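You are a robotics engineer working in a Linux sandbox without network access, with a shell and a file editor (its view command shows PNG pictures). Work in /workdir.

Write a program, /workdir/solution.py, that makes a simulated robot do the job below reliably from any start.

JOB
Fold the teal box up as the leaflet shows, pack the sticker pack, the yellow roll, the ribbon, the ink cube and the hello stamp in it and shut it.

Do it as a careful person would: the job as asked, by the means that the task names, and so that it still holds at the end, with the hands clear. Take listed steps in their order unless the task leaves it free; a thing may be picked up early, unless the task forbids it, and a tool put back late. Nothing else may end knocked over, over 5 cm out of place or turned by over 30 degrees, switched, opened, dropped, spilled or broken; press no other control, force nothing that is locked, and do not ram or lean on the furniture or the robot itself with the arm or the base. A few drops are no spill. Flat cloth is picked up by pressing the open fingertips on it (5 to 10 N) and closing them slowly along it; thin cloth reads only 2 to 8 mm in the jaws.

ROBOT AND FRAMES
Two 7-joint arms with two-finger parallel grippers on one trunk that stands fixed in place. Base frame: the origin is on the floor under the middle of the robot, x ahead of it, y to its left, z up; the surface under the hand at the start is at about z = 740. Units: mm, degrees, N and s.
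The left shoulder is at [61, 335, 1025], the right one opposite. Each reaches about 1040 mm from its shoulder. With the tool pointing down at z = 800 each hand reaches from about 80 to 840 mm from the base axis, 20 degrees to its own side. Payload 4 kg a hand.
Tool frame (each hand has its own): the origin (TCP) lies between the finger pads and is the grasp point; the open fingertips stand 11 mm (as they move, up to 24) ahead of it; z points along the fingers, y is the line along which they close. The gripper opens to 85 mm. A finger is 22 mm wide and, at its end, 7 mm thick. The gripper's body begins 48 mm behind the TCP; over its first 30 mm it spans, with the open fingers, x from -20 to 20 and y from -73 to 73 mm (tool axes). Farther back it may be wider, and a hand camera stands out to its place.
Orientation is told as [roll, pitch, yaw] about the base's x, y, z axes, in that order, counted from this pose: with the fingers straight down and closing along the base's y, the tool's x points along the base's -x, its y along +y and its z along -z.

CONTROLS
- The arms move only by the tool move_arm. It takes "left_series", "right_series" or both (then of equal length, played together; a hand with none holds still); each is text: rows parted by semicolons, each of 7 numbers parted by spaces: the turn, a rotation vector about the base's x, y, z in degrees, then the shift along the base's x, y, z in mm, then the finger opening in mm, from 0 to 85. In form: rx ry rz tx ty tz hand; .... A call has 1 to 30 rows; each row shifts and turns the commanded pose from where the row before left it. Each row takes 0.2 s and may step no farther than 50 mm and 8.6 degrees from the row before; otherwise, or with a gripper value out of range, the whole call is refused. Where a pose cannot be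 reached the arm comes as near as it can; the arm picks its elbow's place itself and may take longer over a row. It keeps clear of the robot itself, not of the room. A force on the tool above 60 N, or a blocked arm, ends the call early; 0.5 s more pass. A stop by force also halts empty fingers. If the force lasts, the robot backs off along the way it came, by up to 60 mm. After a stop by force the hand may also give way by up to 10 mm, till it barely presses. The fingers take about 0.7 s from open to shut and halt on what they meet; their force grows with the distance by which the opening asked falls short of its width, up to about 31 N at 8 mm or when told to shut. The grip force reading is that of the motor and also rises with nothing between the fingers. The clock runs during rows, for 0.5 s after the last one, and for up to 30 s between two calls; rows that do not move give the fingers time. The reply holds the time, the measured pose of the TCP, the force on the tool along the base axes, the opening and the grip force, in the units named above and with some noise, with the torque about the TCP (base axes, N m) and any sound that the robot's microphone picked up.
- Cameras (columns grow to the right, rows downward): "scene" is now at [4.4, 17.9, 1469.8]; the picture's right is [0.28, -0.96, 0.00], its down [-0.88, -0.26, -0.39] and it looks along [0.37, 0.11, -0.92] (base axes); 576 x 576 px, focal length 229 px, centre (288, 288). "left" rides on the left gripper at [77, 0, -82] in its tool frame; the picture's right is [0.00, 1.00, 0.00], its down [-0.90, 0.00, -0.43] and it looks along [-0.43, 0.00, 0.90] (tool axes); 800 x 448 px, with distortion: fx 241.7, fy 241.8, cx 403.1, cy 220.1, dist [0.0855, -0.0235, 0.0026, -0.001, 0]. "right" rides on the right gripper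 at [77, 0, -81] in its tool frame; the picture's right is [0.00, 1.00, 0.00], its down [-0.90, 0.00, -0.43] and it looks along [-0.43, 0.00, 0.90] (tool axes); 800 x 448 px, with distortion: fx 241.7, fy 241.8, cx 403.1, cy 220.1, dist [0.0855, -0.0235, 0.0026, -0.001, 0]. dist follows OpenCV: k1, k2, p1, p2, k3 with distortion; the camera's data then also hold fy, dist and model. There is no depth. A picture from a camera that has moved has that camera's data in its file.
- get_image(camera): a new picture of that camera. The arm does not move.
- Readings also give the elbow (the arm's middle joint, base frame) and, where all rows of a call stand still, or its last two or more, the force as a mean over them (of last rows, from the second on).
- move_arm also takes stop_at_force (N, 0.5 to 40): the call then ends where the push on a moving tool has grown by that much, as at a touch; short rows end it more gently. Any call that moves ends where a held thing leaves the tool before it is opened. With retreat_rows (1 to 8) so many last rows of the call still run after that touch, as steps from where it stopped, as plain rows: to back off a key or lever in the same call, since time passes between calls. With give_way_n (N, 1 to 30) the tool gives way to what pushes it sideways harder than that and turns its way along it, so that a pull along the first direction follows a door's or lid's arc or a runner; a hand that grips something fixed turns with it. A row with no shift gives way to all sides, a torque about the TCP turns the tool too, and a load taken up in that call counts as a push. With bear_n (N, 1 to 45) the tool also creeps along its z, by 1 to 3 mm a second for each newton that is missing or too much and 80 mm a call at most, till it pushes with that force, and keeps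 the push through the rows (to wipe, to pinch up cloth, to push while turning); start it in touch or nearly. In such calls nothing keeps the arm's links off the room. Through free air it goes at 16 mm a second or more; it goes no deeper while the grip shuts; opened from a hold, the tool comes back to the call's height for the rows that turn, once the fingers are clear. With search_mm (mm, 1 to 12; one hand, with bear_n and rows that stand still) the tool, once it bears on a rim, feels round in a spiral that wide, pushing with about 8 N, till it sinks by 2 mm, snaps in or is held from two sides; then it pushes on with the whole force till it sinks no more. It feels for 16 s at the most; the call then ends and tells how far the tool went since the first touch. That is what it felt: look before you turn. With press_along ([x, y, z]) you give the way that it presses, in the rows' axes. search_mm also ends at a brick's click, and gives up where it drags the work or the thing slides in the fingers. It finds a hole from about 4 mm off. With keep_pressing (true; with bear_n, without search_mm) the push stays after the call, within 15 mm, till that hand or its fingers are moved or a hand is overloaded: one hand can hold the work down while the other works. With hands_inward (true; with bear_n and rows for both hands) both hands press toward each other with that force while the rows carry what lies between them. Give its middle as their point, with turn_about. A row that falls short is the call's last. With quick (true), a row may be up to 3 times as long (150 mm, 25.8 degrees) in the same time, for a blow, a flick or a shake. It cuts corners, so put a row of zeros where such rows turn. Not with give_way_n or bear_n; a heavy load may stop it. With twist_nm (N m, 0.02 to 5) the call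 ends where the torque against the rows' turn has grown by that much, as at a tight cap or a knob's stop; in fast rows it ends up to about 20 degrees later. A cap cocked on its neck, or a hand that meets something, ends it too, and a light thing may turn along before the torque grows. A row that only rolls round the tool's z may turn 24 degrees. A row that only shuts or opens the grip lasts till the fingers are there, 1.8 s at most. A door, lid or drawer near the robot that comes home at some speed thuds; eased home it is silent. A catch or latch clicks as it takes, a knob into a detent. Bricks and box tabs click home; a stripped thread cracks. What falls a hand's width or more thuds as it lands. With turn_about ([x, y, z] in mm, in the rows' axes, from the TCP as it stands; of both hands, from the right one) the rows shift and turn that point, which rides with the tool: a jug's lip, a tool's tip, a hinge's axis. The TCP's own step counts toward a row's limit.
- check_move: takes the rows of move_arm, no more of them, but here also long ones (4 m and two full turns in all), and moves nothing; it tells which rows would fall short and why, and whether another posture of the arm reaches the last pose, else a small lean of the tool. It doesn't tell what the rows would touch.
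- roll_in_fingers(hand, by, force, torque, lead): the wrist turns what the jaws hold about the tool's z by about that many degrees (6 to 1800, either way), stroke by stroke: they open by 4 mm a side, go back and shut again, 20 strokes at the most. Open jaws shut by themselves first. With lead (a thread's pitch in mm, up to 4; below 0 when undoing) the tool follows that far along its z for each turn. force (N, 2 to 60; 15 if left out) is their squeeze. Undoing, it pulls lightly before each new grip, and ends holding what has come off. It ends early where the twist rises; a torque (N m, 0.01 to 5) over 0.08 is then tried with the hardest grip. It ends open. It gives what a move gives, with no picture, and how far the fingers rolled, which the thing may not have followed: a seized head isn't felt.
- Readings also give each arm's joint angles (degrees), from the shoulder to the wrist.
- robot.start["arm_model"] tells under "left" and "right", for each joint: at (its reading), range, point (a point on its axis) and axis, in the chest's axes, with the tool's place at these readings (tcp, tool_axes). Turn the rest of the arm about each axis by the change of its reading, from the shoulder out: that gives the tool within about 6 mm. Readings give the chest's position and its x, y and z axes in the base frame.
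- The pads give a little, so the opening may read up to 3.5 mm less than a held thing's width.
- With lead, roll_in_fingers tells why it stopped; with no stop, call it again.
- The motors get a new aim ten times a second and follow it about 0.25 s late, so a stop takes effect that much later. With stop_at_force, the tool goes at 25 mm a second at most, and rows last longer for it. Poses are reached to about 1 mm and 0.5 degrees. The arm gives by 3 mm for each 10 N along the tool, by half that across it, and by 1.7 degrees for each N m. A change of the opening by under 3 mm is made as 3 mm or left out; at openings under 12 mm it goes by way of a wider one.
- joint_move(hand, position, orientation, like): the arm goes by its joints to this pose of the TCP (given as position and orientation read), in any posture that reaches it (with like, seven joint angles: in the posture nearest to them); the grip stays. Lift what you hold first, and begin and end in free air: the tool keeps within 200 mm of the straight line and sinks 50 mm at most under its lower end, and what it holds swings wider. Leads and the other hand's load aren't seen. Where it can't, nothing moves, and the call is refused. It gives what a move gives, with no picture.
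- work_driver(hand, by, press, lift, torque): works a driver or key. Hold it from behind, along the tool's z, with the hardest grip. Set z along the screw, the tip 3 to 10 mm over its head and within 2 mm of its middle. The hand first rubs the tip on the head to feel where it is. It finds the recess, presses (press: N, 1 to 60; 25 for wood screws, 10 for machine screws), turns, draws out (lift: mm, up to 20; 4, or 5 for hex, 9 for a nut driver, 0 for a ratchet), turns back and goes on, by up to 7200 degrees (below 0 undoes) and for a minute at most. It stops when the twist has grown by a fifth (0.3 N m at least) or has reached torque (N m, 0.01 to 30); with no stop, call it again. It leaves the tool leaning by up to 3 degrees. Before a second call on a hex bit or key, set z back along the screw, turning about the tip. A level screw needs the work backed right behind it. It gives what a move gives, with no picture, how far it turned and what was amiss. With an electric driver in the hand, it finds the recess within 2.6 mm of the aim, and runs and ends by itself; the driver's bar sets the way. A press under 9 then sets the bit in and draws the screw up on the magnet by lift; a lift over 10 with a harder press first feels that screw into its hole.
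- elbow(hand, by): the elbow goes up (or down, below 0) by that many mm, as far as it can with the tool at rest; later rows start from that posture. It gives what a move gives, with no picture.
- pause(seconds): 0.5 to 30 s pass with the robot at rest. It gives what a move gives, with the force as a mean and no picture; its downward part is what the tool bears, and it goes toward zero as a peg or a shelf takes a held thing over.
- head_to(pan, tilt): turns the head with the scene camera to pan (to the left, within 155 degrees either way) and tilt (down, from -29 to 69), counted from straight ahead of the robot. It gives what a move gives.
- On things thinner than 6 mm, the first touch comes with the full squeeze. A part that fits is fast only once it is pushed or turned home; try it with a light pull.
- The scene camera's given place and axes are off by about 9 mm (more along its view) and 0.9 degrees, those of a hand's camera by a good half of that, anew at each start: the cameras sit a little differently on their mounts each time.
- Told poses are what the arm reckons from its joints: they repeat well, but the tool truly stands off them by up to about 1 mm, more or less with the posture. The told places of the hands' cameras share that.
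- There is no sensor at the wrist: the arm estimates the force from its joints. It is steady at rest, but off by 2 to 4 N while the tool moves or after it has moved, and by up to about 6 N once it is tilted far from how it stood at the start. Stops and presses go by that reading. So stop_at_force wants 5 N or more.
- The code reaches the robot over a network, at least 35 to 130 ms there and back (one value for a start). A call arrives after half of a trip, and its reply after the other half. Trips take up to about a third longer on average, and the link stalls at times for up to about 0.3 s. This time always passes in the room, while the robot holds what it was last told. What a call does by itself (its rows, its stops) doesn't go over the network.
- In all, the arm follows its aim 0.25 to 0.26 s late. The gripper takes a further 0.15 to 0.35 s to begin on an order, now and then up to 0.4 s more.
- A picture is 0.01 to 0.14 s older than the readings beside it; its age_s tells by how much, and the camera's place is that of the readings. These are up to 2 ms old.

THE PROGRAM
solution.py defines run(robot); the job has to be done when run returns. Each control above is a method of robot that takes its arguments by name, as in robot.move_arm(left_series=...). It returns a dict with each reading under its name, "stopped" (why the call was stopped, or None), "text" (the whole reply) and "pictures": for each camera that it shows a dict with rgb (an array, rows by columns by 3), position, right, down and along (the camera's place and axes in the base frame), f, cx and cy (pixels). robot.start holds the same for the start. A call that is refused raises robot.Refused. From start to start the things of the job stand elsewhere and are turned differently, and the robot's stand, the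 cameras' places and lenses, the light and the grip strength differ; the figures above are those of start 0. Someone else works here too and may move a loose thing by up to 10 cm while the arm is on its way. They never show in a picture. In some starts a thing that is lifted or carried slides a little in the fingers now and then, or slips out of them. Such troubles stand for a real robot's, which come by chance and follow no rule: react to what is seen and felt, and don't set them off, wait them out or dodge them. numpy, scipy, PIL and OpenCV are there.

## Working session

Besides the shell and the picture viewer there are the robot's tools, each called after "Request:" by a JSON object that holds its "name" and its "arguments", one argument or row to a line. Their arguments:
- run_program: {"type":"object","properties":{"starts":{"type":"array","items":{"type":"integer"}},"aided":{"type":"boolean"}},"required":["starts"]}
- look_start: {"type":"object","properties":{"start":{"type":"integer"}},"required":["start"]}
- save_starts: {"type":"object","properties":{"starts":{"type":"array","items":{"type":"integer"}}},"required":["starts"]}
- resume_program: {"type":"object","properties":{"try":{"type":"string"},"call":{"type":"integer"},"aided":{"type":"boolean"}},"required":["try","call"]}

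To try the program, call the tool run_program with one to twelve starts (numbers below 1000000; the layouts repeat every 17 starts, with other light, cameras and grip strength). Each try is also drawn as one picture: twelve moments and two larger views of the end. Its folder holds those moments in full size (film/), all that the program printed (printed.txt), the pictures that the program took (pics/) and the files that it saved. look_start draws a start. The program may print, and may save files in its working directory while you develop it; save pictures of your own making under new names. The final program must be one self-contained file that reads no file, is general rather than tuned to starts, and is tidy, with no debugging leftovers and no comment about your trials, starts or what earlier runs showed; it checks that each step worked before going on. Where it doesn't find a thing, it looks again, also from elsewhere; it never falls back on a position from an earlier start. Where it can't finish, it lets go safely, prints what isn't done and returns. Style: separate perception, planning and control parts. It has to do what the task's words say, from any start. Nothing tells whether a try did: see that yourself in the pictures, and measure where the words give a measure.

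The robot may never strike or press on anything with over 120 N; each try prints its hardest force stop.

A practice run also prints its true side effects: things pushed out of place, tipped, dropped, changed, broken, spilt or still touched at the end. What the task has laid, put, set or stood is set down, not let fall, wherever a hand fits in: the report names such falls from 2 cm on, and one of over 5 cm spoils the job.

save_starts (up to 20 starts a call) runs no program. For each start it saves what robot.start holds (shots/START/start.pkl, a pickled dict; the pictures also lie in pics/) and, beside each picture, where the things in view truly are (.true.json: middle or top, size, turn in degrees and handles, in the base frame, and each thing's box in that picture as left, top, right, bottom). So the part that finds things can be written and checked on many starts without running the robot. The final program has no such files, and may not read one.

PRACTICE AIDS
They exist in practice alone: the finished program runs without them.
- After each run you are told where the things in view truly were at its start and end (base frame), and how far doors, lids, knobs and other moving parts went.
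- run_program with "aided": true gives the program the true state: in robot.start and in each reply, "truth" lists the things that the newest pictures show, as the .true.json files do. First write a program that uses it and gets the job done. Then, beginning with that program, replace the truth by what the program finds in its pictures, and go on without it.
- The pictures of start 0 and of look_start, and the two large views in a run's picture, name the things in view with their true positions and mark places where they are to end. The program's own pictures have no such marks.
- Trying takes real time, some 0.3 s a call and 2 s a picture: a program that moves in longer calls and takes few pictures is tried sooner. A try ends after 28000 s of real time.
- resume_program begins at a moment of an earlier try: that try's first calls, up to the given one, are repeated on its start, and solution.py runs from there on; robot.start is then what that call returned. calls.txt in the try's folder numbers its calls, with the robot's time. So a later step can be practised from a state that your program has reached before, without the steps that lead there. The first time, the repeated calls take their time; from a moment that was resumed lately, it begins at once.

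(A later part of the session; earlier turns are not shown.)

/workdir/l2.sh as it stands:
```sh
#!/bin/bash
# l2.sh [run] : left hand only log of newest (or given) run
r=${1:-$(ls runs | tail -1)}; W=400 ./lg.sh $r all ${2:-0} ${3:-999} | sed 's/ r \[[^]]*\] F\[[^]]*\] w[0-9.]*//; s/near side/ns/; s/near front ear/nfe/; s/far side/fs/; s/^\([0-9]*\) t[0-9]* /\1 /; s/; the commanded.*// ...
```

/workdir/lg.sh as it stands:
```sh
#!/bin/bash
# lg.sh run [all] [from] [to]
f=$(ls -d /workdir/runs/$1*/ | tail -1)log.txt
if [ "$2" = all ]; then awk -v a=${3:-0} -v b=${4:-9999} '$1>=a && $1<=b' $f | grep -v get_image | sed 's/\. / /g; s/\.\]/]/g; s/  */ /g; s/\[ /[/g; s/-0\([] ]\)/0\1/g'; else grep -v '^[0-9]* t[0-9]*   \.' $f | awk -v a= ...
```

```bash
cd /workdir; C=220 ./l2.sh
```

```text
123 ===== 3 the front wall
124 fly 1401 l [0 129 125] F[1 0 0] w40.3 ns=66.8 nfe=88.7 front=55.7 rim=9.1 inner=10.3 
125 act 1713 l [0 130 119] F[2 1 2] w40.3 ns=66.8 nfe=88.7 front=55.7 rim=9.1 inner=10.3 
126 act 1714 l [0 119 75] F[1 0 0] w8.7 ns=66.8 nfe=88.7 front=55.7 rim=9.1 inner=10.3 
127 act 1715 l [0 124 36] F[1 -2 5] w9.1 ns=66.8 nfe=88.7 front=6.9 rim=19.9 inner=78.4 
128 act 1716 l [0 115 125] F[0 2 0] w39.5 ns=66.8 nfe=88.7 front=38.4 rim=9.1 inner=40.0 
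130 M 0.76 0.36 all 0.65 [419.7 -240.2 -0.4] err [-0.3 0.8 0.6] fs 67/66 ns 67/67 ffe 87/88 fbe 90/89 nfe 88/89 nbe 89/88 front 0/38 rim 50/9 inner 45/40
131 fly 1401 l [0 148 125] F[0 -1 -1] w59.7 ns=66.8 nfe=88.7 front=38.4 rim=9.1 inner=40.0 
132 act 1713 l [0 147 39] F[1 0 1] w59.7 ns=66.8 nfe=88.7 front=32.1 rim=8.4 inner=39.0 
133 act 1714 l [0 111 38] F[0 1 0] w59.7 ns=66.8 nfe=88.6 front=32.1 rim=8.4 inner=39.0 
134 act 1715 l [1 74 74] F[1 2 0] w60.0 ns=66.8 nfe=88.6 front=79.0 rim=8.4 inner=39.0 
135 act 1716 l [1 124 126] F[1 0 -1] w59.7 ns=66.9 nfe=88.6 front=38.4 rim=8.4 inner=39.0 
137 M 0.75 0.40 all 0.68 [419.9 -240.5 -0.5] err [-0.1 0.5 0.5] fs 69/66 ns 67/67 ffe 86/88 fbe 91/89 nfe 88/89 nbe 88/88 front 9/38 rim 50/8 inner 45/39
138 fly 1401 l [1 149 126] F[2 0 0] w59.7 ns=66.9 nfe=88.6 front=38.4 rim=8.4 inner=39.0 
139 act 1713 l [1 149 39] F[0 0 0] w59.7 ns=66.9 nfe=88.6 front=31.7 rim=8.1 inner=37.6 
140 act 1714 l [-1 109 37] F[0 1 0] w59.7 ns=66.9 nfe=88.6 front=31.7 rim=8.1 inner=37.6 
141 act 1715 l [0 72 74] F[1 3 0] w60.0 ns=66.9 nfe=88.6 front=80.7 rim=8.1 inner=37.6 
142 act 1716 l [0 123 125] F[1 1 -2] w59.7 ns=66.9 nfe=88.6 front=38.4 rim=8.1 inner=37.6 
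144 M 0.80 0.41 all 0.71 [419.8 -240.1 -0.4] err [-0.2 0.9 0.6] fs 68/66 ns 67/67 ffe 87/88 fbe 90/89 nfe 88/89 nbe 88/88 front 8/38 rim 50/8 inner 45/38
145 fly 1401 l [0 148 124] F[1 0 0] w59.7 ns=66.9 nfe=88.6 front=38.4 rim=8.1 inner=37.6 
146 act 1713 l [0 148 39] F[0 1 1] w59.7 ns=66.9 nfe=88.6 front=32.2 rim=7.9 inner=37.4 
147 act 1714 l [0 111 37] F[1 0 0] w59.7 ns=66.9 nfe=88.6 front=32.1 rim=7.9 inner=37.4 
148 act 1715 l [0 73 74] F[1 2 -2] w60.0 ns=66.9 nfe=88.6 front=79.1 rim=7.9 inner=37.4 
149 act 1716 l [0 124 125] F[0 0 -1] w59.7 ns=66.9 nfe=88.6 front=38.4 rim=7.9 inner=37.4 
151 M 0.77 0.37 all 0.69 [419.8 -239.8 -0.4] err [-0.2 1.2 0.6] fs 69/66 ns 67/67 ffe 87/88 fbe 90/89 nfe 88/89 nbe 88/88 front 8/38 rim 50/8 inner 45/37
152 fly 1401 l [0 148 125] F[1 0 0] w59.7 ns=66.9 nfe=88.6 front=38.4 rim=7.9 inner=37.4 
153 act 1713 l [0 148 40] F[1 0 0] w59.7 ns=66.9 nfe=88.6 front=32.3 rim=7.8 inner=37.2 
154 act 1714 l [0 111 38] F[0 0 0] w59.7 ns=66.9 nfe=88.6 front=32.3 rim=7.8 inner=37.2 
155 act 1715 l [0 73 74] F[3 2 -1] w60.0 ns=66.9 nfe=88.6 front=78.8 rim=7.8 inner=37.2 
156 act 1716 l [0 124 126] F[0 0 0] w59.7 ns=66.9 nfe=88.6 front=38.4 rim=7.8 inner=37.2 
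158 M 0.78 0.42 all 0.70 [419.8 -240.2 -0.3] err [-0.2 0.8 0.7] fs 67/66 ns 68/67 ffe 86/88 fbe 90/89 nfe 88/89 nbe 88/88 front 8/38 rim 50/8 inner 45/37
159 fly 1401 l [0 149 124] F[0 -2 0] w59.7 ns=66.9 nfe=88.6 front=38.4 rim=7.8 inner=37.2 
160 act 1713 l [0 149 39] F[0 0 0] w59.7 ns=66.9 nfe=88.6 front=32.2 rim=7.7 inner=37.0 
161 act 1714 l [0 110 38] F[1 1 -1] w59.7 ns=66.9 nfe=88.6 front=32.2 rim=7.7 inner=37.0 
162 act 1715 l [0 73 74] F[1 1 -1] w60.0 ns=66.9 nfe=88.6 front=79.9 rim=7.7 inner=37.0 
163 act 1716 l [0 123 125] F[1 -1 0] w59.7 ns=66.9 nfe=88.6 front=38.4 rim=7.7 inner=37.0 
165 M 0.79 0.39 all 0.70 [420 -240.5 -0.5] err [0 0.5 0.5] fs 68/66 ns 67/67 ffe 86/88 fbe 91/89 nfe 88/89 nbe 88/88 front 8/38 rim 50/8 inner 45/37
165 !! Stopped at the front wall raising the front wall did not work
166 release 1592 l [-1 123 150] F[1 -1 1] w59.7 ns=67.0 nfe=88.5 front=38.3 rim=7.7 inner=37.0 
167 release 1592 l [0 123 149] F[1 -1 1] w59.7 ns=67.0 nfe=88.5 front=38.2 rim=7.7 inner=37.0 
```

```bash
cd /workdir && wc -l src/*.py && cat src/p0_model.py && cat mk.sh
```

```text
  142 src/p0_model.py
  568 src/p1_perception.py
  571 src/p2_planning.py
  746 src/p3_control.py
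 2027 total
"""Folds the teal mailer box, packs five things in it and shuts it.

Lengths are in mm, angles in degrees, forces in N.  The box frame has its origin on the table
under the middle of the box's base; v points to the front wall, u to the far side and z up.
"""
import itertools
import math
import re
from collections import namedtuple

import cv2
import numpy as np
from scipy.optimize import minimize
from scipy.spatial.transform import Rotation
from scipy.special import logsumexp

LEFT, RIGHT = 'left', 'right'
HANDS = (LEFT, RIGHT)
TABLE_TOP = 740.0


class Setback(Exception):
    """A try at a step went wrong; the step may be tried again."""


class Failure(Exception):
    """A step cannot be done."""


def vec(*values):
    return np.array(values, float)


def sind(angle):
    return math.sin(math.radians(angle))


def cosd(angle):
    return math.cos(math.radians(angle))


def wrap(angle, period=360):
    return (angle + period / 2) % period - period / 2


def rotation(vector):
    """The matrix of a rotation vector in degrees."""
    return cv2.Rodrigues(np.radians(np.asarray(vector, float)))[0]


def about_z(angle):
    return rotation((0, 0, angle))


def other(hand):
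    return LEFT if hand == RIGHT else RIGHT


# ======================================================================================
# The box
# ======================================================================================

CARD = 3.0
Panel = namedtuple('Panel', 'parent point axis outline')


def _panels():
    """Each panel of the flat blank: its hinge on its parent and its convex outline."""
    def span(half, v0, v1):
        return [(-half, v0), (half, v0), (half, v1), (-half, v1)]

    panels = {
        'base': Panel(None, None, None, span(86, -81, 81)),
        'front': Panel('base', (0, 81), (1, 0, 0), span(87.2, 81, 126.5)),
        'rim': Panel('front', (0, 126.5), (1, 0, 0), span(83, 126.5, 133.5)),
        'inner': Panel('rim', (0, 133.5), (1, 0, 0), [(-82.8, 133.5), (82.8, 133.5), (80, 176), (-80, 176)]),
        'back': Panel('base', (0, -81), (-1, 0, 0), span(86, -126, -81)),
        'lid': Panel('back', (0, -126), (-1, 0, 0), span(81, -277, -126)),
        'flap': Panel('lid', (0, -277), (-1, 0, 0), [(-65.4, -315.4), (65.4, -315.4), (77.8, -277), (-77.8, -277)]),
    }
    for side, s in (('far', 1), ('near', -1)):
        def mirrored(*outline):
            return [(s * u, v) for u, v in outline][::s]

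        panels[side + ' side'] = Panel('base', (86 * s, 0), (0, -s, 0), mirrored(
            (86, -79), (130.9, -79), (130.9, 77.5), (86, 77.5)))
        panels[side + ' front ear'] = Panel(side + ' side', (0, 77.5), (1, 0, 0), mirrored(
            (89, 77.5), (128.5, 77.5), (128.5, 117.2), (118.6, 136.9), (89, 136.9)))
        panels[side + ' back ear'] = Panel(side + ' side', (0, -79), (-1, 0, 0), mirrored(
            (89.4, -130.3), (118.8, -130.3), (129.2, -110.3), (129.2, -79), (89.4, -79)))
        panels[side + ' wing'] = Panel('lid', (81 * s, 0), (0, -s, 0), mirrored(
            (81, -273), (118.6, -257.7), (118.6, -173.3), (107.5, -152), (93.8, -136.8), (81, -132)))
        panels[side + ' tab'] = Panel('inner', (0, 176), (1, 0, 0), mirrored(
            (30, 176), (63, 176), (63, 179), (30, 179)))
    return panels


PANELS = _panels()


class Box(namedtuple('Box', 'x y yaw angles on_lid rigid', defaults=({}, False, ()))):
    """Where the box is on the table and how far each crease is folded.

    With `on_lid`, the back wall and the lid lie on the table and the tray is tipped up instead.
    The creases named in `rigid` are locked and need no measuring.
    """

    @property
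    def origin(self):
        return vec(self.x, self.y, TABLE_TOP)

    def moved(self, x, y, yaw):
        return self._replace(x=x, y=y, yaw=yaw)

    def folded(self, angles):
        return self._replace(angles={**self.angles, **angles})

    def angle(self, name):
        return self.angles.get(name, 0.0)

    def to_base(self, points):
        return np.asarray(points, float) @ about_z(self.yaw).T + self.origin

    def from_base(self, points):
        return (np.asarray(points, float) - self.origin) @ about_z(self.yaw)

    def distance_to(self, box):
        """How far the box's front and back ends lie from those of another place, at most."""
        ends = [(0, 150, 0), (0, -200, 0)]
        return np.linalg.norm(self.to_base(ends) - box.to_base(ends), axis=1).max()

    def frames(self):
        """For each panel, the turn and the shift that take it from the flat blank to its place."""
        def hinged(frame, panel, angle):
            fold, point = rotation(vec(*panel.axis) * angle), vec(*panel.point, CARD / 2)
            return frame[0] @ fold, frame[0] @ (point - fold @ point) + frame[1]

        frames = {'base': hinged((about_z(self.yaw), self.origin), PANELS['back'], -self.angle('back') * self.on_lid)}
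        for name, panel in PANELS.items():
            if panel.parent:
                frames[name] = hinged(frames[panel.parent], panel, self.angle(name))
        return np.array([f[0] for f in frames.values()]), np.array([f[1] for f in frames.values()])
#!/bin/bash
# mk.sh [run|-] [call | sN (start of step N)] [stop-after|-] [experiment file]
cd /workdir; cat src/p*.py dev/hook.py $4 > solution.py
if [ -n "$1" ] && [ "$1" != - ]; then
python3 - "$1" "$2" <<'PY'
import sys, glob, pickle, os
d = sorted(glob.glob('/workdir/runs/%s*/' % sys.argv[1]))[-1]; k = sys.argv[2]
if os.path.exists(d+'states.pkl'):
    S = pickle.load(open(d+'states.pkl', 'rb'))
    st = next(s for n, s in sorted(S.items()) if s[1] == int(k[1:])) if k[0] == 's' else S[int(k)]
else:
    i, n, state, box, aims = pickle.load(open(d+'state%s.pkl' % k[1:], 'rb')); st = (n, i, dict(state, box=box, aims=aims))
pickle.dump(st, open('/workdir/dev/resume.pkl', 'wb')); print(d, 'call', st[0], 'step', st[1])
PY
sed -i "s#^_RESUME = None#_RESUME = '/workdir/dev/resume.pkl'#" solution.py; fi
if [ -n "$3" ] && [ "$3" != - ]; then sed -i "s#^_STOP_AFTER = None#_STOP_AFTER = $3#" solution.py; fi
python3 -c "import solution"
```

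```bash
cd /workdir && cat src/p1_perception.py
```

```text
# ======================================================================================
# Perception
# ======================================================================================

class View:
    """A picture with its camera.  `mount` corrects the told camera: turn, shift, edge bleed."""

    def __init__(self, camera, picture, mount=None):
        self.camera = camera
        self.rgb = np.asarray(picture['rgb'], np.float32)
        self.told_position = vec(*picture['position'])
        axes = np.array([picture['right'], picture['down'], picture['along']], float).T
        self.told_axes = Rotation.from_matrix(axes).as_matrix()
        self.focal = vec(picture['f'], picture.get('fy') or picture['f'])
        self.centre = vec(picture['cx'], picture['cy'])
        dist = picture.get('dist')
        self.dist = np.zeros(5) if dist is None else vec(*dist)
        self.set_mount(np.zeros(7) if mount is None else mount)

    def set_mount(self, mount):
        self.axes = self.told_axes @ rotation(mount[:3])
        self.position = self.told_position + self.told_axes @ mount[3:6]
        self.bleed = mount[6]

    def project(self, points):
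        """Pixels of points; those out of the lens's field land far outside the picture."""
        local = (np.asarray(points, float) - self.position) @ self.axes
        depth = np.maximum(local[..., 2], 1e-3)
        x, y = local[..., 0] / depth, local[..., 1] / depth
        r2 = np.minimum(x * x + y * y, 3.6)
        k1, k2, p1, p2, k3 = self.dist
        radial = 1 + r2 * (k1 + r2 * (k2 + r2 * k3))
        bent = np.stack([x * radial + 2 * p1 * x * y + p2 * (r2 + 2 * x * x),
                         y * radial + 2 * p2 * x * y + p1 * (r2 + 2 * y * y)], -1)
        return np.where(r2[..., None] < 3.6, self.centre + self.focal * bent, -1e4)

    def rays(self, pixels):
        matrix = np.array([[self.focal[0], 0, self.centre[0]], [0, self.focal[1], self.centre[1]], [0, 0, 1]])
        flat = cv2.undistortPoints(np.asarray(pixels, float).reshape(-1, 1, 2), matrix, self.dist)[:, 0]
        return np.c_[flat, np.ones(len(flat))] @ self.axes.T

    def on_plane(self, pixels, z):
        rays = self.rays(pixels)
        return self.position + rays * ((z - self.position[2]) / np.minimum(rays[:, 2], -1e-3))[:, None]

    def shows(self, pixels, margin=2):
        size = vec(*self.rgb.shape[1::-1])
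        return ((pixels >= margin) & (pixels <= size - 1 - margin)).all(-1)

    def colours(self, pixels):
        pixels = np.asarray(pixels, np.float32)
        grid = pixels.reshape(-1, pixels.shape[-2], 2)
        found = cv2.remap(self.rgb, grid[..., 0], grid[..., 1], cv2.INTER_LINEAR)
        return found.reshape(*pixels.shape[:-1], 3)


class Plan:
    """A view redrawn on a level plane, its rows along the base's x and its columns along y."""

    def __init__(self, view, corner, size, z, step):
        self.view, self.corner, self.z, self.step = view, vec(*corner), z, step
        self.x, self.y = np.meshgrid(*(c + np.arange(0.0, s, step) for c, s in zip(corner, size)), indexing='ij')
        self.rgb = view.colours(view.project(np.stack([self.x, self.y, np.full_like(self.x, z)], -1)))

    def place(self, cells):
        """The x and y of OpenCV points (column, row)."""
        return self.corner + self.step * np.asarray(cells, float)[..., ::-1]

    def flatten(self, points):
        """The x and y at which the plan shows these points."""
        eye = self.view.position
        return (eye + (points - eye) * ((self.z - eye[2]) / np.minimum(points[:, 2] - eye[2], -20))[:, None])[:, :2]

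    def shadow_of(self, points):
        """The cells that the convex body with these corners covers."""
        cells = np.round(8 * (self.flatten(points) - self.corner)[:, ::-1] / self.step).astype(np.int32)
        return cv2.fillConvexPoly(np.zeros(self.x.shape, np.uint8), cv2.convexHull(cells), 1, shift=3) > 0

    def disc(self, diameter):
        cells = 2 * int(diameter / self.step / 2) + 1
        return cv2.getStructuringElement(cv2.MORPH_ELLIPSE, (cells, cells))

    def morph(self, mask, operation, diameter):
        return cv2.morphologyEx(mask.astype(np.uint8), operation, self.disc(diameter)) > 0

    def against_table(self, sample):
        """The colours divided by that of the bare table nearby, which fills most of `sample`."""
        table = np.median(self.rgb[sample], 0) + 1
        for blur in (90, 35):
            bare = is_table((self.rgb + 1) / table, 1.3).astype(np.float32)[..., None] * sample[..., None]
            size = (max(8, self.rgb.shape[1] // 4), max(8, self.rgb.shape[0] // 4))
            sums = cv2.resize(np.dstack([(self.rgb + 1) * bare + 1e-3 * table, bare + 1e-3]).astype(np.float32),
                              size, interpolation=cv2.INTER_AREA)
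            sums = cv2.resize(cv2.GaussianBlur(sums, (0, 0), blur / self.step / 4), self.rgb.shape[1::-1])
            table = sums[..., :3] / sums[..., 3:]
        return cv2.GaussianBlur(((self.rgb + 1) / table).astype(np.float32), (0, 0), 0.7)


def is_teal(rgb):
    r, g, b = np.moveaxis(rgb, -1, 0)
    return (g - r > 0.14 * (g + r) + 3) & (b > 0.62 * g) & (b < 1.3 * g)


def is_black(rgb):
    return (rgb.max(-1) < 48) & ~is_teal(rgb)


def is_table(ratio, brightest=1.2):
    """For colours relative to the table's: grey, from its own brightness down to a shadow's."""
    grey = ratio.max(-1) < 1.14 * ratio.min(-1)
    return grey & (ratio.mean(-1) > 0.6) & (ratio.mean(-1) < brightest)


def _outline_samples(step=4.0):
    """Points along each panel's outline: panel, place, outward direction, whether it is cut."""
    rows = []
    for index, (name, panel) in enumerate(PANELS.items()):
        corners = np.array(panel.outline, float)
        for a, b in zip(corners, np.roll(corners, -1, 0)):
            length = np.linalg.norm(b - a)
            along = (b - a) / length
            out = vec(along[1], -along[0])
            for s in np.arange(3, length - 2, step):
                beyond = a + s * along + 0.5 * out
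                cut = not any(cv2.pointPolygonTest(np.float32(p.outline), tuple(beyond), False) >= 0
                              for p in PANELS.values())
                rows.append((index, *(a + s * along), *out, cut))
    rows = np.array(rows)
    flat = np.zeros((len(rows), 1))
    return rows[:, 0].astype(int), np.c_[rows[:, 1:3], flat], np.c_[rows[:, 3:5], flat], rows[:, 5] > 0


EDGE_PANEL, EDGE_PLACE, EDGE_OUT, EDGE_CUT = _outline_samples()


def placed(frames, panels, points):
    """Points of the flat blank at their places on the folded box."""
    return np.einsum('nij,nj->ni', frames[0][panels], points) + frames[1][panels]


def first_hits(frames, eye, points):
    """For the rays from eye through points: the share of the way at which they first meet card."""
    nearest = np.full(len(points), np.inf)
    for panel, turn, shift in zip(PANELS.values(), *frames):
        start, rays = (eye - shift) @ turn, (points - eye) @ turn
        corners = np.array(panel.outline, float)
        sides = np.roll(corners, -1, 0) - corners
        for face in (0, CARD):
            share = (face - start[2]) / np.where(np.abs(rays[:, 2]) < 1e-9, 1e-9, rays[:, 2])
            offset = (start[:2] + rays[:, :2] * share[:, None])[:, None] - corners
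            inside = (sides[:, 0] * offset[..., 1] - sides[:, 1] * offset[..., 0] >= 0).all(1)
            nearest = np.where(inside & (share > 0), np.minimum(nearest, share), nearest)
    return nearest


class Edges(namedtuple('Edges', 'view panels places pixels normals')):
    """Points on the box's edges: their places on the blank and in a view, and their outward way."""

    def only(self, chosen):
        return Edges(self.view, *(part[chosen] for part in self[1:]))


def expected_edges(view, box):
    """The places where the view should show a teal face end at a cut or against the room."""
    frames = box.frames()
    turns = frames[0][EDGE_PANEL]
    sight = view.position - placed(frames, EDGE_PANEL, EDGE_PLACE + vec(0, 0, CARD / 2))
    distance = np.linalg.norm(sight, axis=1)
    sight = np.einsum('nij,ni->nj', turns, sight) / distance[:, None]
    places = EDGE_PLACE + np.outer(sight[:, 2] > 0, vec(0, 0, CARD))
    points = placed(frames, EDGE_PANEL, places)
    pixels = view.project(points)
    along = np.cross(vec(0, 0, 1), EDGE_OUT)
    tangents = view.project(placed(frames, EDGE_PANEL, places + along)) - pixels
    cut_width = CARD * (sight * EDGE_OUT).sum(1) * EDGE_CUT * view.focal[0] / distance
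    across = np.outer(np.sign(sight[:, 2]) * (cut_width > 0), vec(0, 0, -1))
    outward = view.project(placed(frames, EDGE_PANEL, places + EDGE_OUT + across)) - pixels
    normals = tangents[:, ::-1] * vec(1, -1) / np.maximum(np.linalg.norm(tangents, axis=1), 1e-9)[:, None]
    normals *= np.sign((normals * outward).sum(1))[:, None]
    keep = view.shows(pixels, 5) & ((np.abs(sight[:, 2]) > 0.12) | (cut_width > 1.5))
    keep &= (1 - first_hits(frames, view.position, points)) * distance < 2
    index = np.flatnonzero(keep)
    if len(index):
        beside = view.position + view.rays(pixels[index] + 3 * normals[index])
        open_air = np.isinf(first_hits(frames, view.position, beside))
        index = index[open_air | (cut_width[index] > 1.5)]
    return Edges(view, EDGE_PANEL[index], places[index], pixels[index], normals[index])


def seen_edges(edges, reach):
    """The edges moved, by up to `reach` pixels, to where teal does end in the picture."""
    if not len(edges.pixels):
        return edges
    offsets = np.arange(-reach - 7, reach + 7.1, 0.5)
    pixels = edges.pixels[:, None] + offsets[:, None] * edges.normals[:, None]
    rgb = edges.view.colours(pixels)
    level = cv2.GaussianBlur(rgb[..., 1] - rgb[..., 0], (5, 1), 1.0)

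    def shifted(values, by):
        return np.roll(values, -by, 1)

    drop = shifted(level, -2) - shifted(level, 2)
    teal, black = is_teal(rgb), is_black(rgb)
    good = (drop >= shifted(drop, -1)) & (drop > shifted(drop, 1)) & (np.abs(offsets) <= reach)
    good &= shifted(teal, -4) & shifted(teal, -7) & edges.view.shows(pixels, 4)
    good &= np.minimum(shifted(level, 3), shifted(level, 5)) < 0.35 * shifted(level, -5)
    good &= (drop > 0.35 * shifted(level, -5)) & ~(shifted(black, 8) & shifted(black, 13))
    best = np.where(good, np.abs(offsets), np.inf).argmin(1)
    rows = np.flatnonzero(good.any(1))
    before, peak, after = (drop[rows, best[rows] + k] for k in (-1, 0, 1))
    offset = offsets[best[rows]] + 0.25 * (after - before) / np.maximum(2 * peak - before - after, 1e-6)
    return Edges(edges.view, edges.panels[rows], edges.places[rows],
                 edges.pixels[rows] + offset[:, None] * edges.normals[rows], edges.normals[rows])


def edge_misses(found, box):
    frames = box.frames()
    return np.concatenate([((e.view.project(placed(frames, e.panels, e.places)) - e.pixels) * e.normals).sum(1)
                           + e.view.bleed for e in found])


def robust_step(misses, values, start, spreads, scale):
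    """One Gauss-Newton step on misses(values), held near `start` by the spreads."""
    now = misses(values)
    slopes = np.array([(misses(values + 0.02 * unit) - now) / 0.02 for unit in np.eye(len(values))]).T
    weights = 1 / (1 + (now / scale) ** 2) ** 2 / (2 * scale) ** 2
    normal = slopes.T @ (slopes * weights[:, None]) + np.diag(spreads ** -2.0)
    return values - np.linalg.solve(normal, slopes.T @ (weights * now) + (values - start) / spreads ** 2)


def fit_edges(views, build, spreads, reaches, unsure=()):
    """The values, about zero, for which the box build(values) best matches the views' edges.

    The edges of the panels named in `unsure` are left out.
    """
    values = start = np.zeros(len(spreads))
    sure = np.array([name not in unsure for name in PANELS])
    for reach in reaches:
        box, found = build(values), []
        for view in views:
            edges = expected_edges(view, box)
            found.append(seen_edges(edges.only(sure[edges.panels]), reach))
        for _ in range(2):
            values = robust_step(lambda v: edge_misses(found, build(v)), values, start,
                                 vec(*spreads), max(0.6, reach / 3))
    return values


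def calibrate(views, box):
    """The place of the flat blank and the mounts of the views' cameras, fitted together."""
    cameras = sorted({view.camera for view in views})

    def mounts(values):
        return {camera: values[3 + 7 * i:10 + 7 * i] for i, camera in enumerate(cameras)}

    def build(values):
        for view in views:
            view.set_mount(mounts(values)[view.camera])
        return box.moved(*(vec(*box[:3]) + values[:3]))

    spreads = [20, 20, 4]
    for camera in cameras:
        spreads += [0.8, 0.8, 0.8, 6, 6, 9, 0.2] if camera == 'scene' else [0.6, 0.6, 0.6, 4, 4, 6, 0.3]
    values = fit_edges(views, build, spreads, (36, 26, 18, 12, 8, 5, 3, 2, 2))
    return build(values), mounts(values)


def edge_counts(views, box, reach=2):
    """How many of the box's edge points the views show in place, and how many they should."""
    found = expected = 0
    for view in views:
        edges = expected_edges(view, box)
        if len(edges.pixels):
            edges = edges.only(~is_black(view.colours(edges.pixels - 2 * edges.normals)))
            found += len(seen_edges(edges, reach).pixels)
            expected += len(edges.pixels)
    return found, expected


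def agreement(views, box):
    found, expected = edge_counts(views, box)
    return found / (expected + 15)


def refine_box(views, box, reaches, unsure=()):
    names = [name for name, angle in box.angles.items() if abs(angle) > 2 and name not in (*unsure, *box.rigid)]

    def build(values):
        angles = {name: box.angle(name) + change for name, change in zip(names, values[3:])}
        return box.moved(*(vec(*box[:3]) + values[:3])).folded(angles)

    return build(fit_edges(views, build, [4, 4, 1.5] + [3] * len(names), reaches, unsure))


def cover_test(view, box, step=10):
    """A function that counts the spots round the box where a model of it and the view's teal disagree."""
    rows, columns = view.rgb.shape[:2]
    pixels = np.mgrid[step // 2:columns:step, step // 2:rows:step].reshape(2, -1).T
    rgb, points = view.colours(pixels), view.on_plane(pixels, TABLE_TOP)
    keep = ~is_black(rgb) & (np.abs(box.from_base(points) + vec(0, 60, 0)) < (260, 380, 1)).all(1)
    points, teal = points[keep], is_teal(rgb[keep])
    return lambda model: np.sum(np.isfinite(first_hits(model.frames(), view.position, points)) != teal)


def measure_box(views, box, choices=()):
    """The box as the views show it; `choices` lists angles that the last step may have left."""
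    unsure = set()
    for name, panel in PANELS.items():
        if panel.parent in unsure or choices and all(name in angles for angles in choices):
            unsure.add(name)
    if box.on_lid and 'back' in unsure:
        unsure = set(PANELS) - {'lid', 'flap', 'far wing', 'near wing'}
    box = refine_box(views, box, (12, 7, 4), unsure)
    if not choices:
        return refine_box(views, box, (5, 3, 2))
    tests = [cover_test(view, box) for view in views]

    def support(candidate, reach=2):
        found, expected = edge_counts(views, candidate, reach)
        return found - 0.35 * expected - sum(test(candidate) for test in tests)

    candidates = sorted([box.folded(angles) for angles in choices], key=lambda b: -support(b, 3))
    return max([refine_box(views, candidate, (5, 3, 2)) for candidate in candidates[:4]], key=support)


def panel_corners(box):
    """The corners of each panel, in the base frame."""
    return [np.c_[panel.outline, np.full(len(panel.outline), CARD)] @ turn.T + shift
            for panel, turn, shift in zip(PANELS.values(), *box.frames())]


def box_shadow(plan, box):
    return np.any([plan.shadow_of(corners) for corners in panel_corners(box)], 0)


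def search_box(view, box, yaws):
    """The box, folded as it is, where its shape best covers the teal in the view, or None."""
    plan = Plan(view, (-200, -1200), (1400, 2100), TABLE_TOP + CARD, 5)
    teal = is_teal(plan.rgb).astype(np.float32)
    best, found = 0.5, None
    for yaw in yaws:
        stencil = Plan(view, (box.x - 380, box.y - 380), (760, 760), plan.z, plan.step)
        inside = box_shadow(stencil, box.moved(box.x, box.y, yaw))
        weights = (2.0 * inside - stencil.morph(inside, cv2.MORPH_DILATE, 50)) / inside.sum()
        _, score, _, cell = cv2.minMaxLoc(cv2.matchTemplate(teal, weights.astype(np.float32), cv2.TM_CCORR))
        if score > best:
            best, found = score, box.moved(*(plan.place(cell) + 380), yaw)
    return found


def seek_box(view, box, choices):
    """The box after it has moved far, folded as before or as some of the choices say, or None."""
    shapes = [box] + [box.folded(angles) for angles in choices[::1 + len(choices) // 8]]
    found = [search_box(view, shape, box.yaw + np.arange(-40, 41, 4)) for shape in shapes]
    found = [refine_box([view], place, (6, 4, 2)) for place in found if place]
    return max(found, key=lambda place: agreement([view], place), default=None)


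Table = namedtuple('Table', 'near right leaflets')
LEAFLET_WIDTH, LEAFLET_HEIGHT, LEAFLET_SLOPE = 420, 265, 0.36


def find_table(view, box):
    """The table's near edge (x), its right end (y) and the foot lines of the leaflets on it."""
    plan = Plan(view, (60, -1000), (900, 1700), TABLE_TOP, 2.5)
    card = plan.morph(box_shadow(plan, box), cv2.MORPH_DILATE, 10)
    ratio = plan.against_table((np.abs(plan.x - box.x - 30) < 120) & ~card)
    bare = plan.morph(is_table(ratio, 1.3) & (ratio.mean(-1) > 0.7), cv2.MORPH_OPEN, 10)

    def end_of(places, start, known, axis):
        share = (bare & known).sum(axis) / np.maximum(known.sum(axis), 1)
        gone = places[(places < start) & (share < 0.4)]
        return gone.max() + plan.step / 2 if len(gone) else places[0]

    near = end_of(plan.x[:, 0], box.x, ~card & (np.abs(plan.y - box.y - 100) < 400), 1)
    right = end_of(plan.y[0], box.y - 290, ~card & (np.abs(plan.x - near - 180) < 160), 0)
    return Table(near, right, find_leaflets(plan, (plan.x > near + 150) & (plan.y > right + 20), ratio))


def find_leaflets(plan, region, ratio):
    """Long straight lines behind which the grey table turns to pale card."""
    def behind(values, by):
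        return np.roll(values, -round(by / plan.step), 0)

    light = cv2.GaussianBlur(np.log(plan.rgb.mean(-1) + 1), (0, 0), 1.0)
    rise = behind(light, 2.5) - behind(light, -2.5)
    step = region & (rise >= behind(rise, 2.5)) & (rise > behind(rise, -2.5)) & (rise > 0.04)
    step &= np.maximum(behind(light, 5), behind(light, 15)) > np.maximum(behind(light, -12), behind(light, -22)) + 0.07
    step &= behind(ratio.max(-1) < 1.2 * ratio.min(-1), -15) & behind(ratio.max(-1) < 1.5 * ratio.min(-1), 5)
    points = np.c_[plan.x[step], plan.y[step]]
    feet = []
    while len(points):
        best = points[:0]
        for slant in np.arange(-25, 25.1, 0.5):
            depth = points @ vec(cosd(slant), sind(slant))
            counts, bins = np.histogram(depth, np.arange(0, 1300, 2.0))
            counts = np.convolve(counts, np.ones(3), 'same')
            line = points[np.abs(depth - bins[counts.argmax()] - 1) < 4]
            line = line[line[:, 1].argsort()]
            ends = np.searchsorted(line[:, 1], line[:, 1] + LEAFLET_WIDTH + 10)
            first = (ends - np.arange(len(line))).argmax()
            best = max(best, line[first:ends[first]], key=len)
        if len(best) * plan.step < 110:
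            break
        slope = np.polyfit(best[:, 1], best[:, 0], 1)
        feet.append([vec(np.polyval(slope, y), y) for y in best[[0, -1], 1]])
        hidden = (points[:, 0] > np.polyval(slope, points[:, 1]) - 10) \
            & (np.abs(points[:, 1] - best[[0, -1], 1].mean()) < np.ptp(best[:, 1]) / 2 + 30)
        points = points[~hidden]
    return feet


Kind = namedtuple('Kind', 'length width height round vivid')
KINDS = {
    'ribbon': Kind(42, 42, 18, True, True),
    'ink cube': Kind(33, 33, 19, False, True),
    'yellow roll': Kind(47, 47, 22, True, True),
    'sticker pack': Kind(70, 50, 16, False, False),
    'hello stamp': Kind(50, 30, 20, False, False),
}
TRAY_MOUTH = [(u, v, 46) for u in (-81, 81) for v in (-75, 72)]
TRAY_SHADE = 1.5


class Thing(namedtuple('Thing', 'name x y z yaw on_side', defaults=(False,))):
    """One of the things to pack; z is the height of its underside, yaw that of its length."""

    @property
    def kind(self):
        kind = KINDS[self.name]
        return kind._replace(width=kind.height, height=kind.width) if self.on_side else kind

    def postures(self):
        """The ways in which it may lie after a fall."""
        kind = KINDS[self.name]
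        return [self._replace(on_side=on_side) for on_side in (False, True)[:1 + (kind.width < 40)]]

    def outline(self):
        if self.kind.round:
            turns = np.linspace(0, 2 * np.pi, 32, endpoint=False)
            unit = np.c_[np.cos(turns), np.sin(turns)]
        else:
            unit = np.array([(1, 1), (-1, 1), (-1, -1), (1, -1)])
        return unit * vec(*self.kind[:2]) / 2 @ about_z(self.yaw)[:2, :2].T + vec(self.x, self.y)

    def corners(self):
        return np.array([(*p, self.z + h) for p in self.outline() for h in (0, self.kind.height)])


def in_tray(point, box):
    return np.abs(box.from_base(point)).max() < 85


def is_part_of(thing, others):
    """Whether what looks like a pale thing may be no more than the label on one of the others."""
    return not thing.kind.vivid and any(cv2.pointPolygonTest(np.float32(other.outline()), thing[1:3], True) > -3
                                        for other in others)


def colour_masks(ratio):
    """For each thing, the cells that have its colour."""
    r, g, b = np.moveaxis(ratio, -1, 0)
    lit = ratio.max(-1) > 0.3
    return {
        'ribbon': lit & (g > 1.3 * r) & (b < 0.72 * g),
        'ink cube': lit & (b > 1.2 * g) & (r > 0.98 * g) & (b > 1.08 * r),
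        'yellow roll': lit & (b < 0.55 * g) & (g > 0.72 * r) & (g < 1.2 * r),
        'sticker pack': (r > 1.05) & (r > 0.96 * g) & (r < 1.5 * g) & (b > 0.92 * g),
        'hello stamp': lit & (b > 0.42 * g) & (b < 0.9 * g) & (r > 0.98 * g) & (r < 1.6 * g),
    }


def leaflet_corners(foot):
    back = vec(LEAFLET_SLOPE * LEAFLET_HEIGHT, 0, LEAFLET_HEIGHT)
    return np.array([vec(*end, TABLE_TOP) + offset for end in foot for offset in (0, back, vec(200, 0, 0))])


def patches(plan, mask, least, most):
    """The connected parts of a mask, filled to their hulls, with an area in the range (mm2)."""
    for contour in cv2.findContours(mask.astype(np.uint8), cv2.RETR_EXTERNAL, cv2.CHAIN_APPROX_NONE)[0]:
        hull = cv2.convexHull(contour)
        if least < cv2.contourArea(hull) * plan.step ** 2 < most:
            yield cv2.fillConvexPoly(np.zeros(mask.shape, np.uint8), hull, 1) > 0


def find_things(view, table, box, around=None, fallen=()):
    """The things to pack that the view shows, on the whole table or in a square `around` a place.

    Those named in `fallen` may lie on their sides.
    """
    if around is None:
        plan = Plan(view, (table.near, table.right), (650, 1400), TABLE_TOP + 18, 2.5)
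    else:
        plan = Plan(view, vec(*around) - 190, (380, 380), TABLE_TOP + 18, 2.5 if view.camera == 'scene' else 1.25)
    top = (plan.x > table.near + 4) & (plan.y > table.right + 6) & (plan.rgb.max(-1) > 0)
    for foot in table.leaflets:
        top &= ~plan.morph(plan.shadow_of(leaflet_corners(foot)), cv2.MORPH_DILATE, 16)
    card = is_teal(plan.rgb)
    sample = top & ~card & ~is_black(plan.rgb) & (plan.x < table.near + 420)
    if sample.mean() < 0.02:
        return {}
    ratio = plan.against_table(sample)
    if box.angle('front') > 80:
        ratio[plan.shadow_of(box.to_base(TRAY_MOUTH))] *= TRAY_SHADE
    colours = colour_masks(ratio)
    grey = (ratio.max(-1) < 1.14 * ratio.min(-1)) & (ratio.mean(-1) < 1.2) & (plan.rgb.min(-1) < 243)
    cool = (ratio[..., 0] < np.minimum(0.93 * ratio[..., 1], 1.3)) & (ratio[..., 2] > 0.8 * ratio[..., 1])
    dark = top & ~card & (ratio.max(-1) < 0.5) & (view.camera == 'scene')
    matter = top & (~grey & ~cool & ~is_black(plan.rgb) & (ratio.max(-1) > 0.3) | colours['ribbon'])
    fringe = plan.morph(np.pad(plan.rgb.max(-1) == 0, 1, constant_values=True), cv2.MORPH_DILATE, 5)[1:-1, 1:-1]
    things = {}
    for name, kind in KINDS.items():
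        area, found = kind.length * kind.width, []
        seeds = plan.morph(matter & colours[name] if kind.vivid else matter, cv2.MORPH_CLOSE, 2 * plan.step)
        seeds = plan.morph(seeds, cv2.MORPH_OPEN, 2 * plan.step)
        for patch in patches(plan, seeds, 0.35 * area, 2.6 * area):
            if colours[name][patch].mean() < 0.1 or (patch & fringe).any():
                continue
            body = patch | matter & plan.morph(patch, cv2.MORPH_DILATE, 4 * plan.step * kind.vivid)
            middle = vec(plan.x[patch].mean(), plan.y[patch].mean(), TABLE_TOP)
            inside = in_tray(middle, box)
            guess = Thing(name, *middle + vec(0, 0, CARD * inside), 0)
            cost, thing = min(fit_silhouette(plan, way, body) for way in (guess.postures() if name in fallen else [guess]))
            crowding = dark[plan.morph(patch, cv2.MORPH_DILATE, 40) & ~patch].mean()
            if cost < 1.2 + 0.6 * plan.step + 1.2 * inside:
                found.append((cost + 20 * crowding, thing))
        if found and min(found)[0] < 6:
            things[name] = min(found)[1]
            matter &= ~plan.morph(plan.shadow_of(things[name].corners()), cv2.MORPH_DILATE, 4 * plan.step)
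    return things


def fit_silhouette(plan, guess, mask):
    """The misfit and the thing, placed so that its outline in the plan best matches the mask's.

    The mask may hold the thing's top alone, where its sides lie in deep shade.
    """
    ways = np.array([(cosd(a), sind(a)) for a in range(0, 360, 6)])
    seen = (np.c_[plan.x[mask], plan.y[mask]] @ ways.T).max(0) + plan.step / 2
    slopes = np.c_[ways, np.ones(len(ways))]
    fits = []
    for yaw, top_only in itertools.product([0] if guess.kind.round else np.arange(-90, 90, 1.5), (0, 1)):
        misses = seen - (plan.flatten(guess._replace(yaw=yaw).corners()[top_only::1 + top_only]) @ ways.T).max(0)
        weights = np.ones(len(ways))
        for _ in range(4):
            shift = np.linalg.lstsq(slopes * weights[:, None], misses * weights, rcond=None)[0]
            left = np.abs(misses - slopes @ shift)
            weights = 1 / np.sqrt(1 + (left / plan.step) ** 2)
        cost = np.minimum(left, 4 * plan.step).mean() + 0.6 * max(0, abs(shift[2]) - plan.step) + 0.4 * top_only
        fits.append((cost, guess._replace(x=guess.x + shift[0], y=guess.y + shift[1], yaw=yaw)))
    return min(fits)


def find_clutter(view, box, table, things):
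    """Whatever else is on the table, as points with a guess of its height."""
    plan = Plan(view, (table.near + 12, table.right + 12), (410, 1300), TABLE_TOP, 5)
    known = [leaflet_corners(foot) for foot in table.leaflets] + [thing.corners() for thing in things]
    card = is_teal(plan.rgb) & plan.morph(box_shadow(plan, box), cv2.MORPH_DILATE, 60)
    known = np.any([card, box_shadow(plan, box)] + [plan.shadow_of(corners) for corners in known], 0)
    free = ~plan.morph(known, cv2.MORPH_DILATE, 20)
    clutter = plan.morph(free & ~is_table(plan.against_table(free), 1.5), cv2.MORPH_OPEN, 10)
    points = [np.zeros((0, 3))]
    for patch in patches(plan, clutter, 300, 25000):
        height = 32 if patch.sum() * plan.step ** 2 < 2500 else 130
        points.append(np.c_[plan.x[patch], plan.y[patch], np.full(patch.sum(), TABLE_TOP + height)][::3])
    return np.vstack(points)
```

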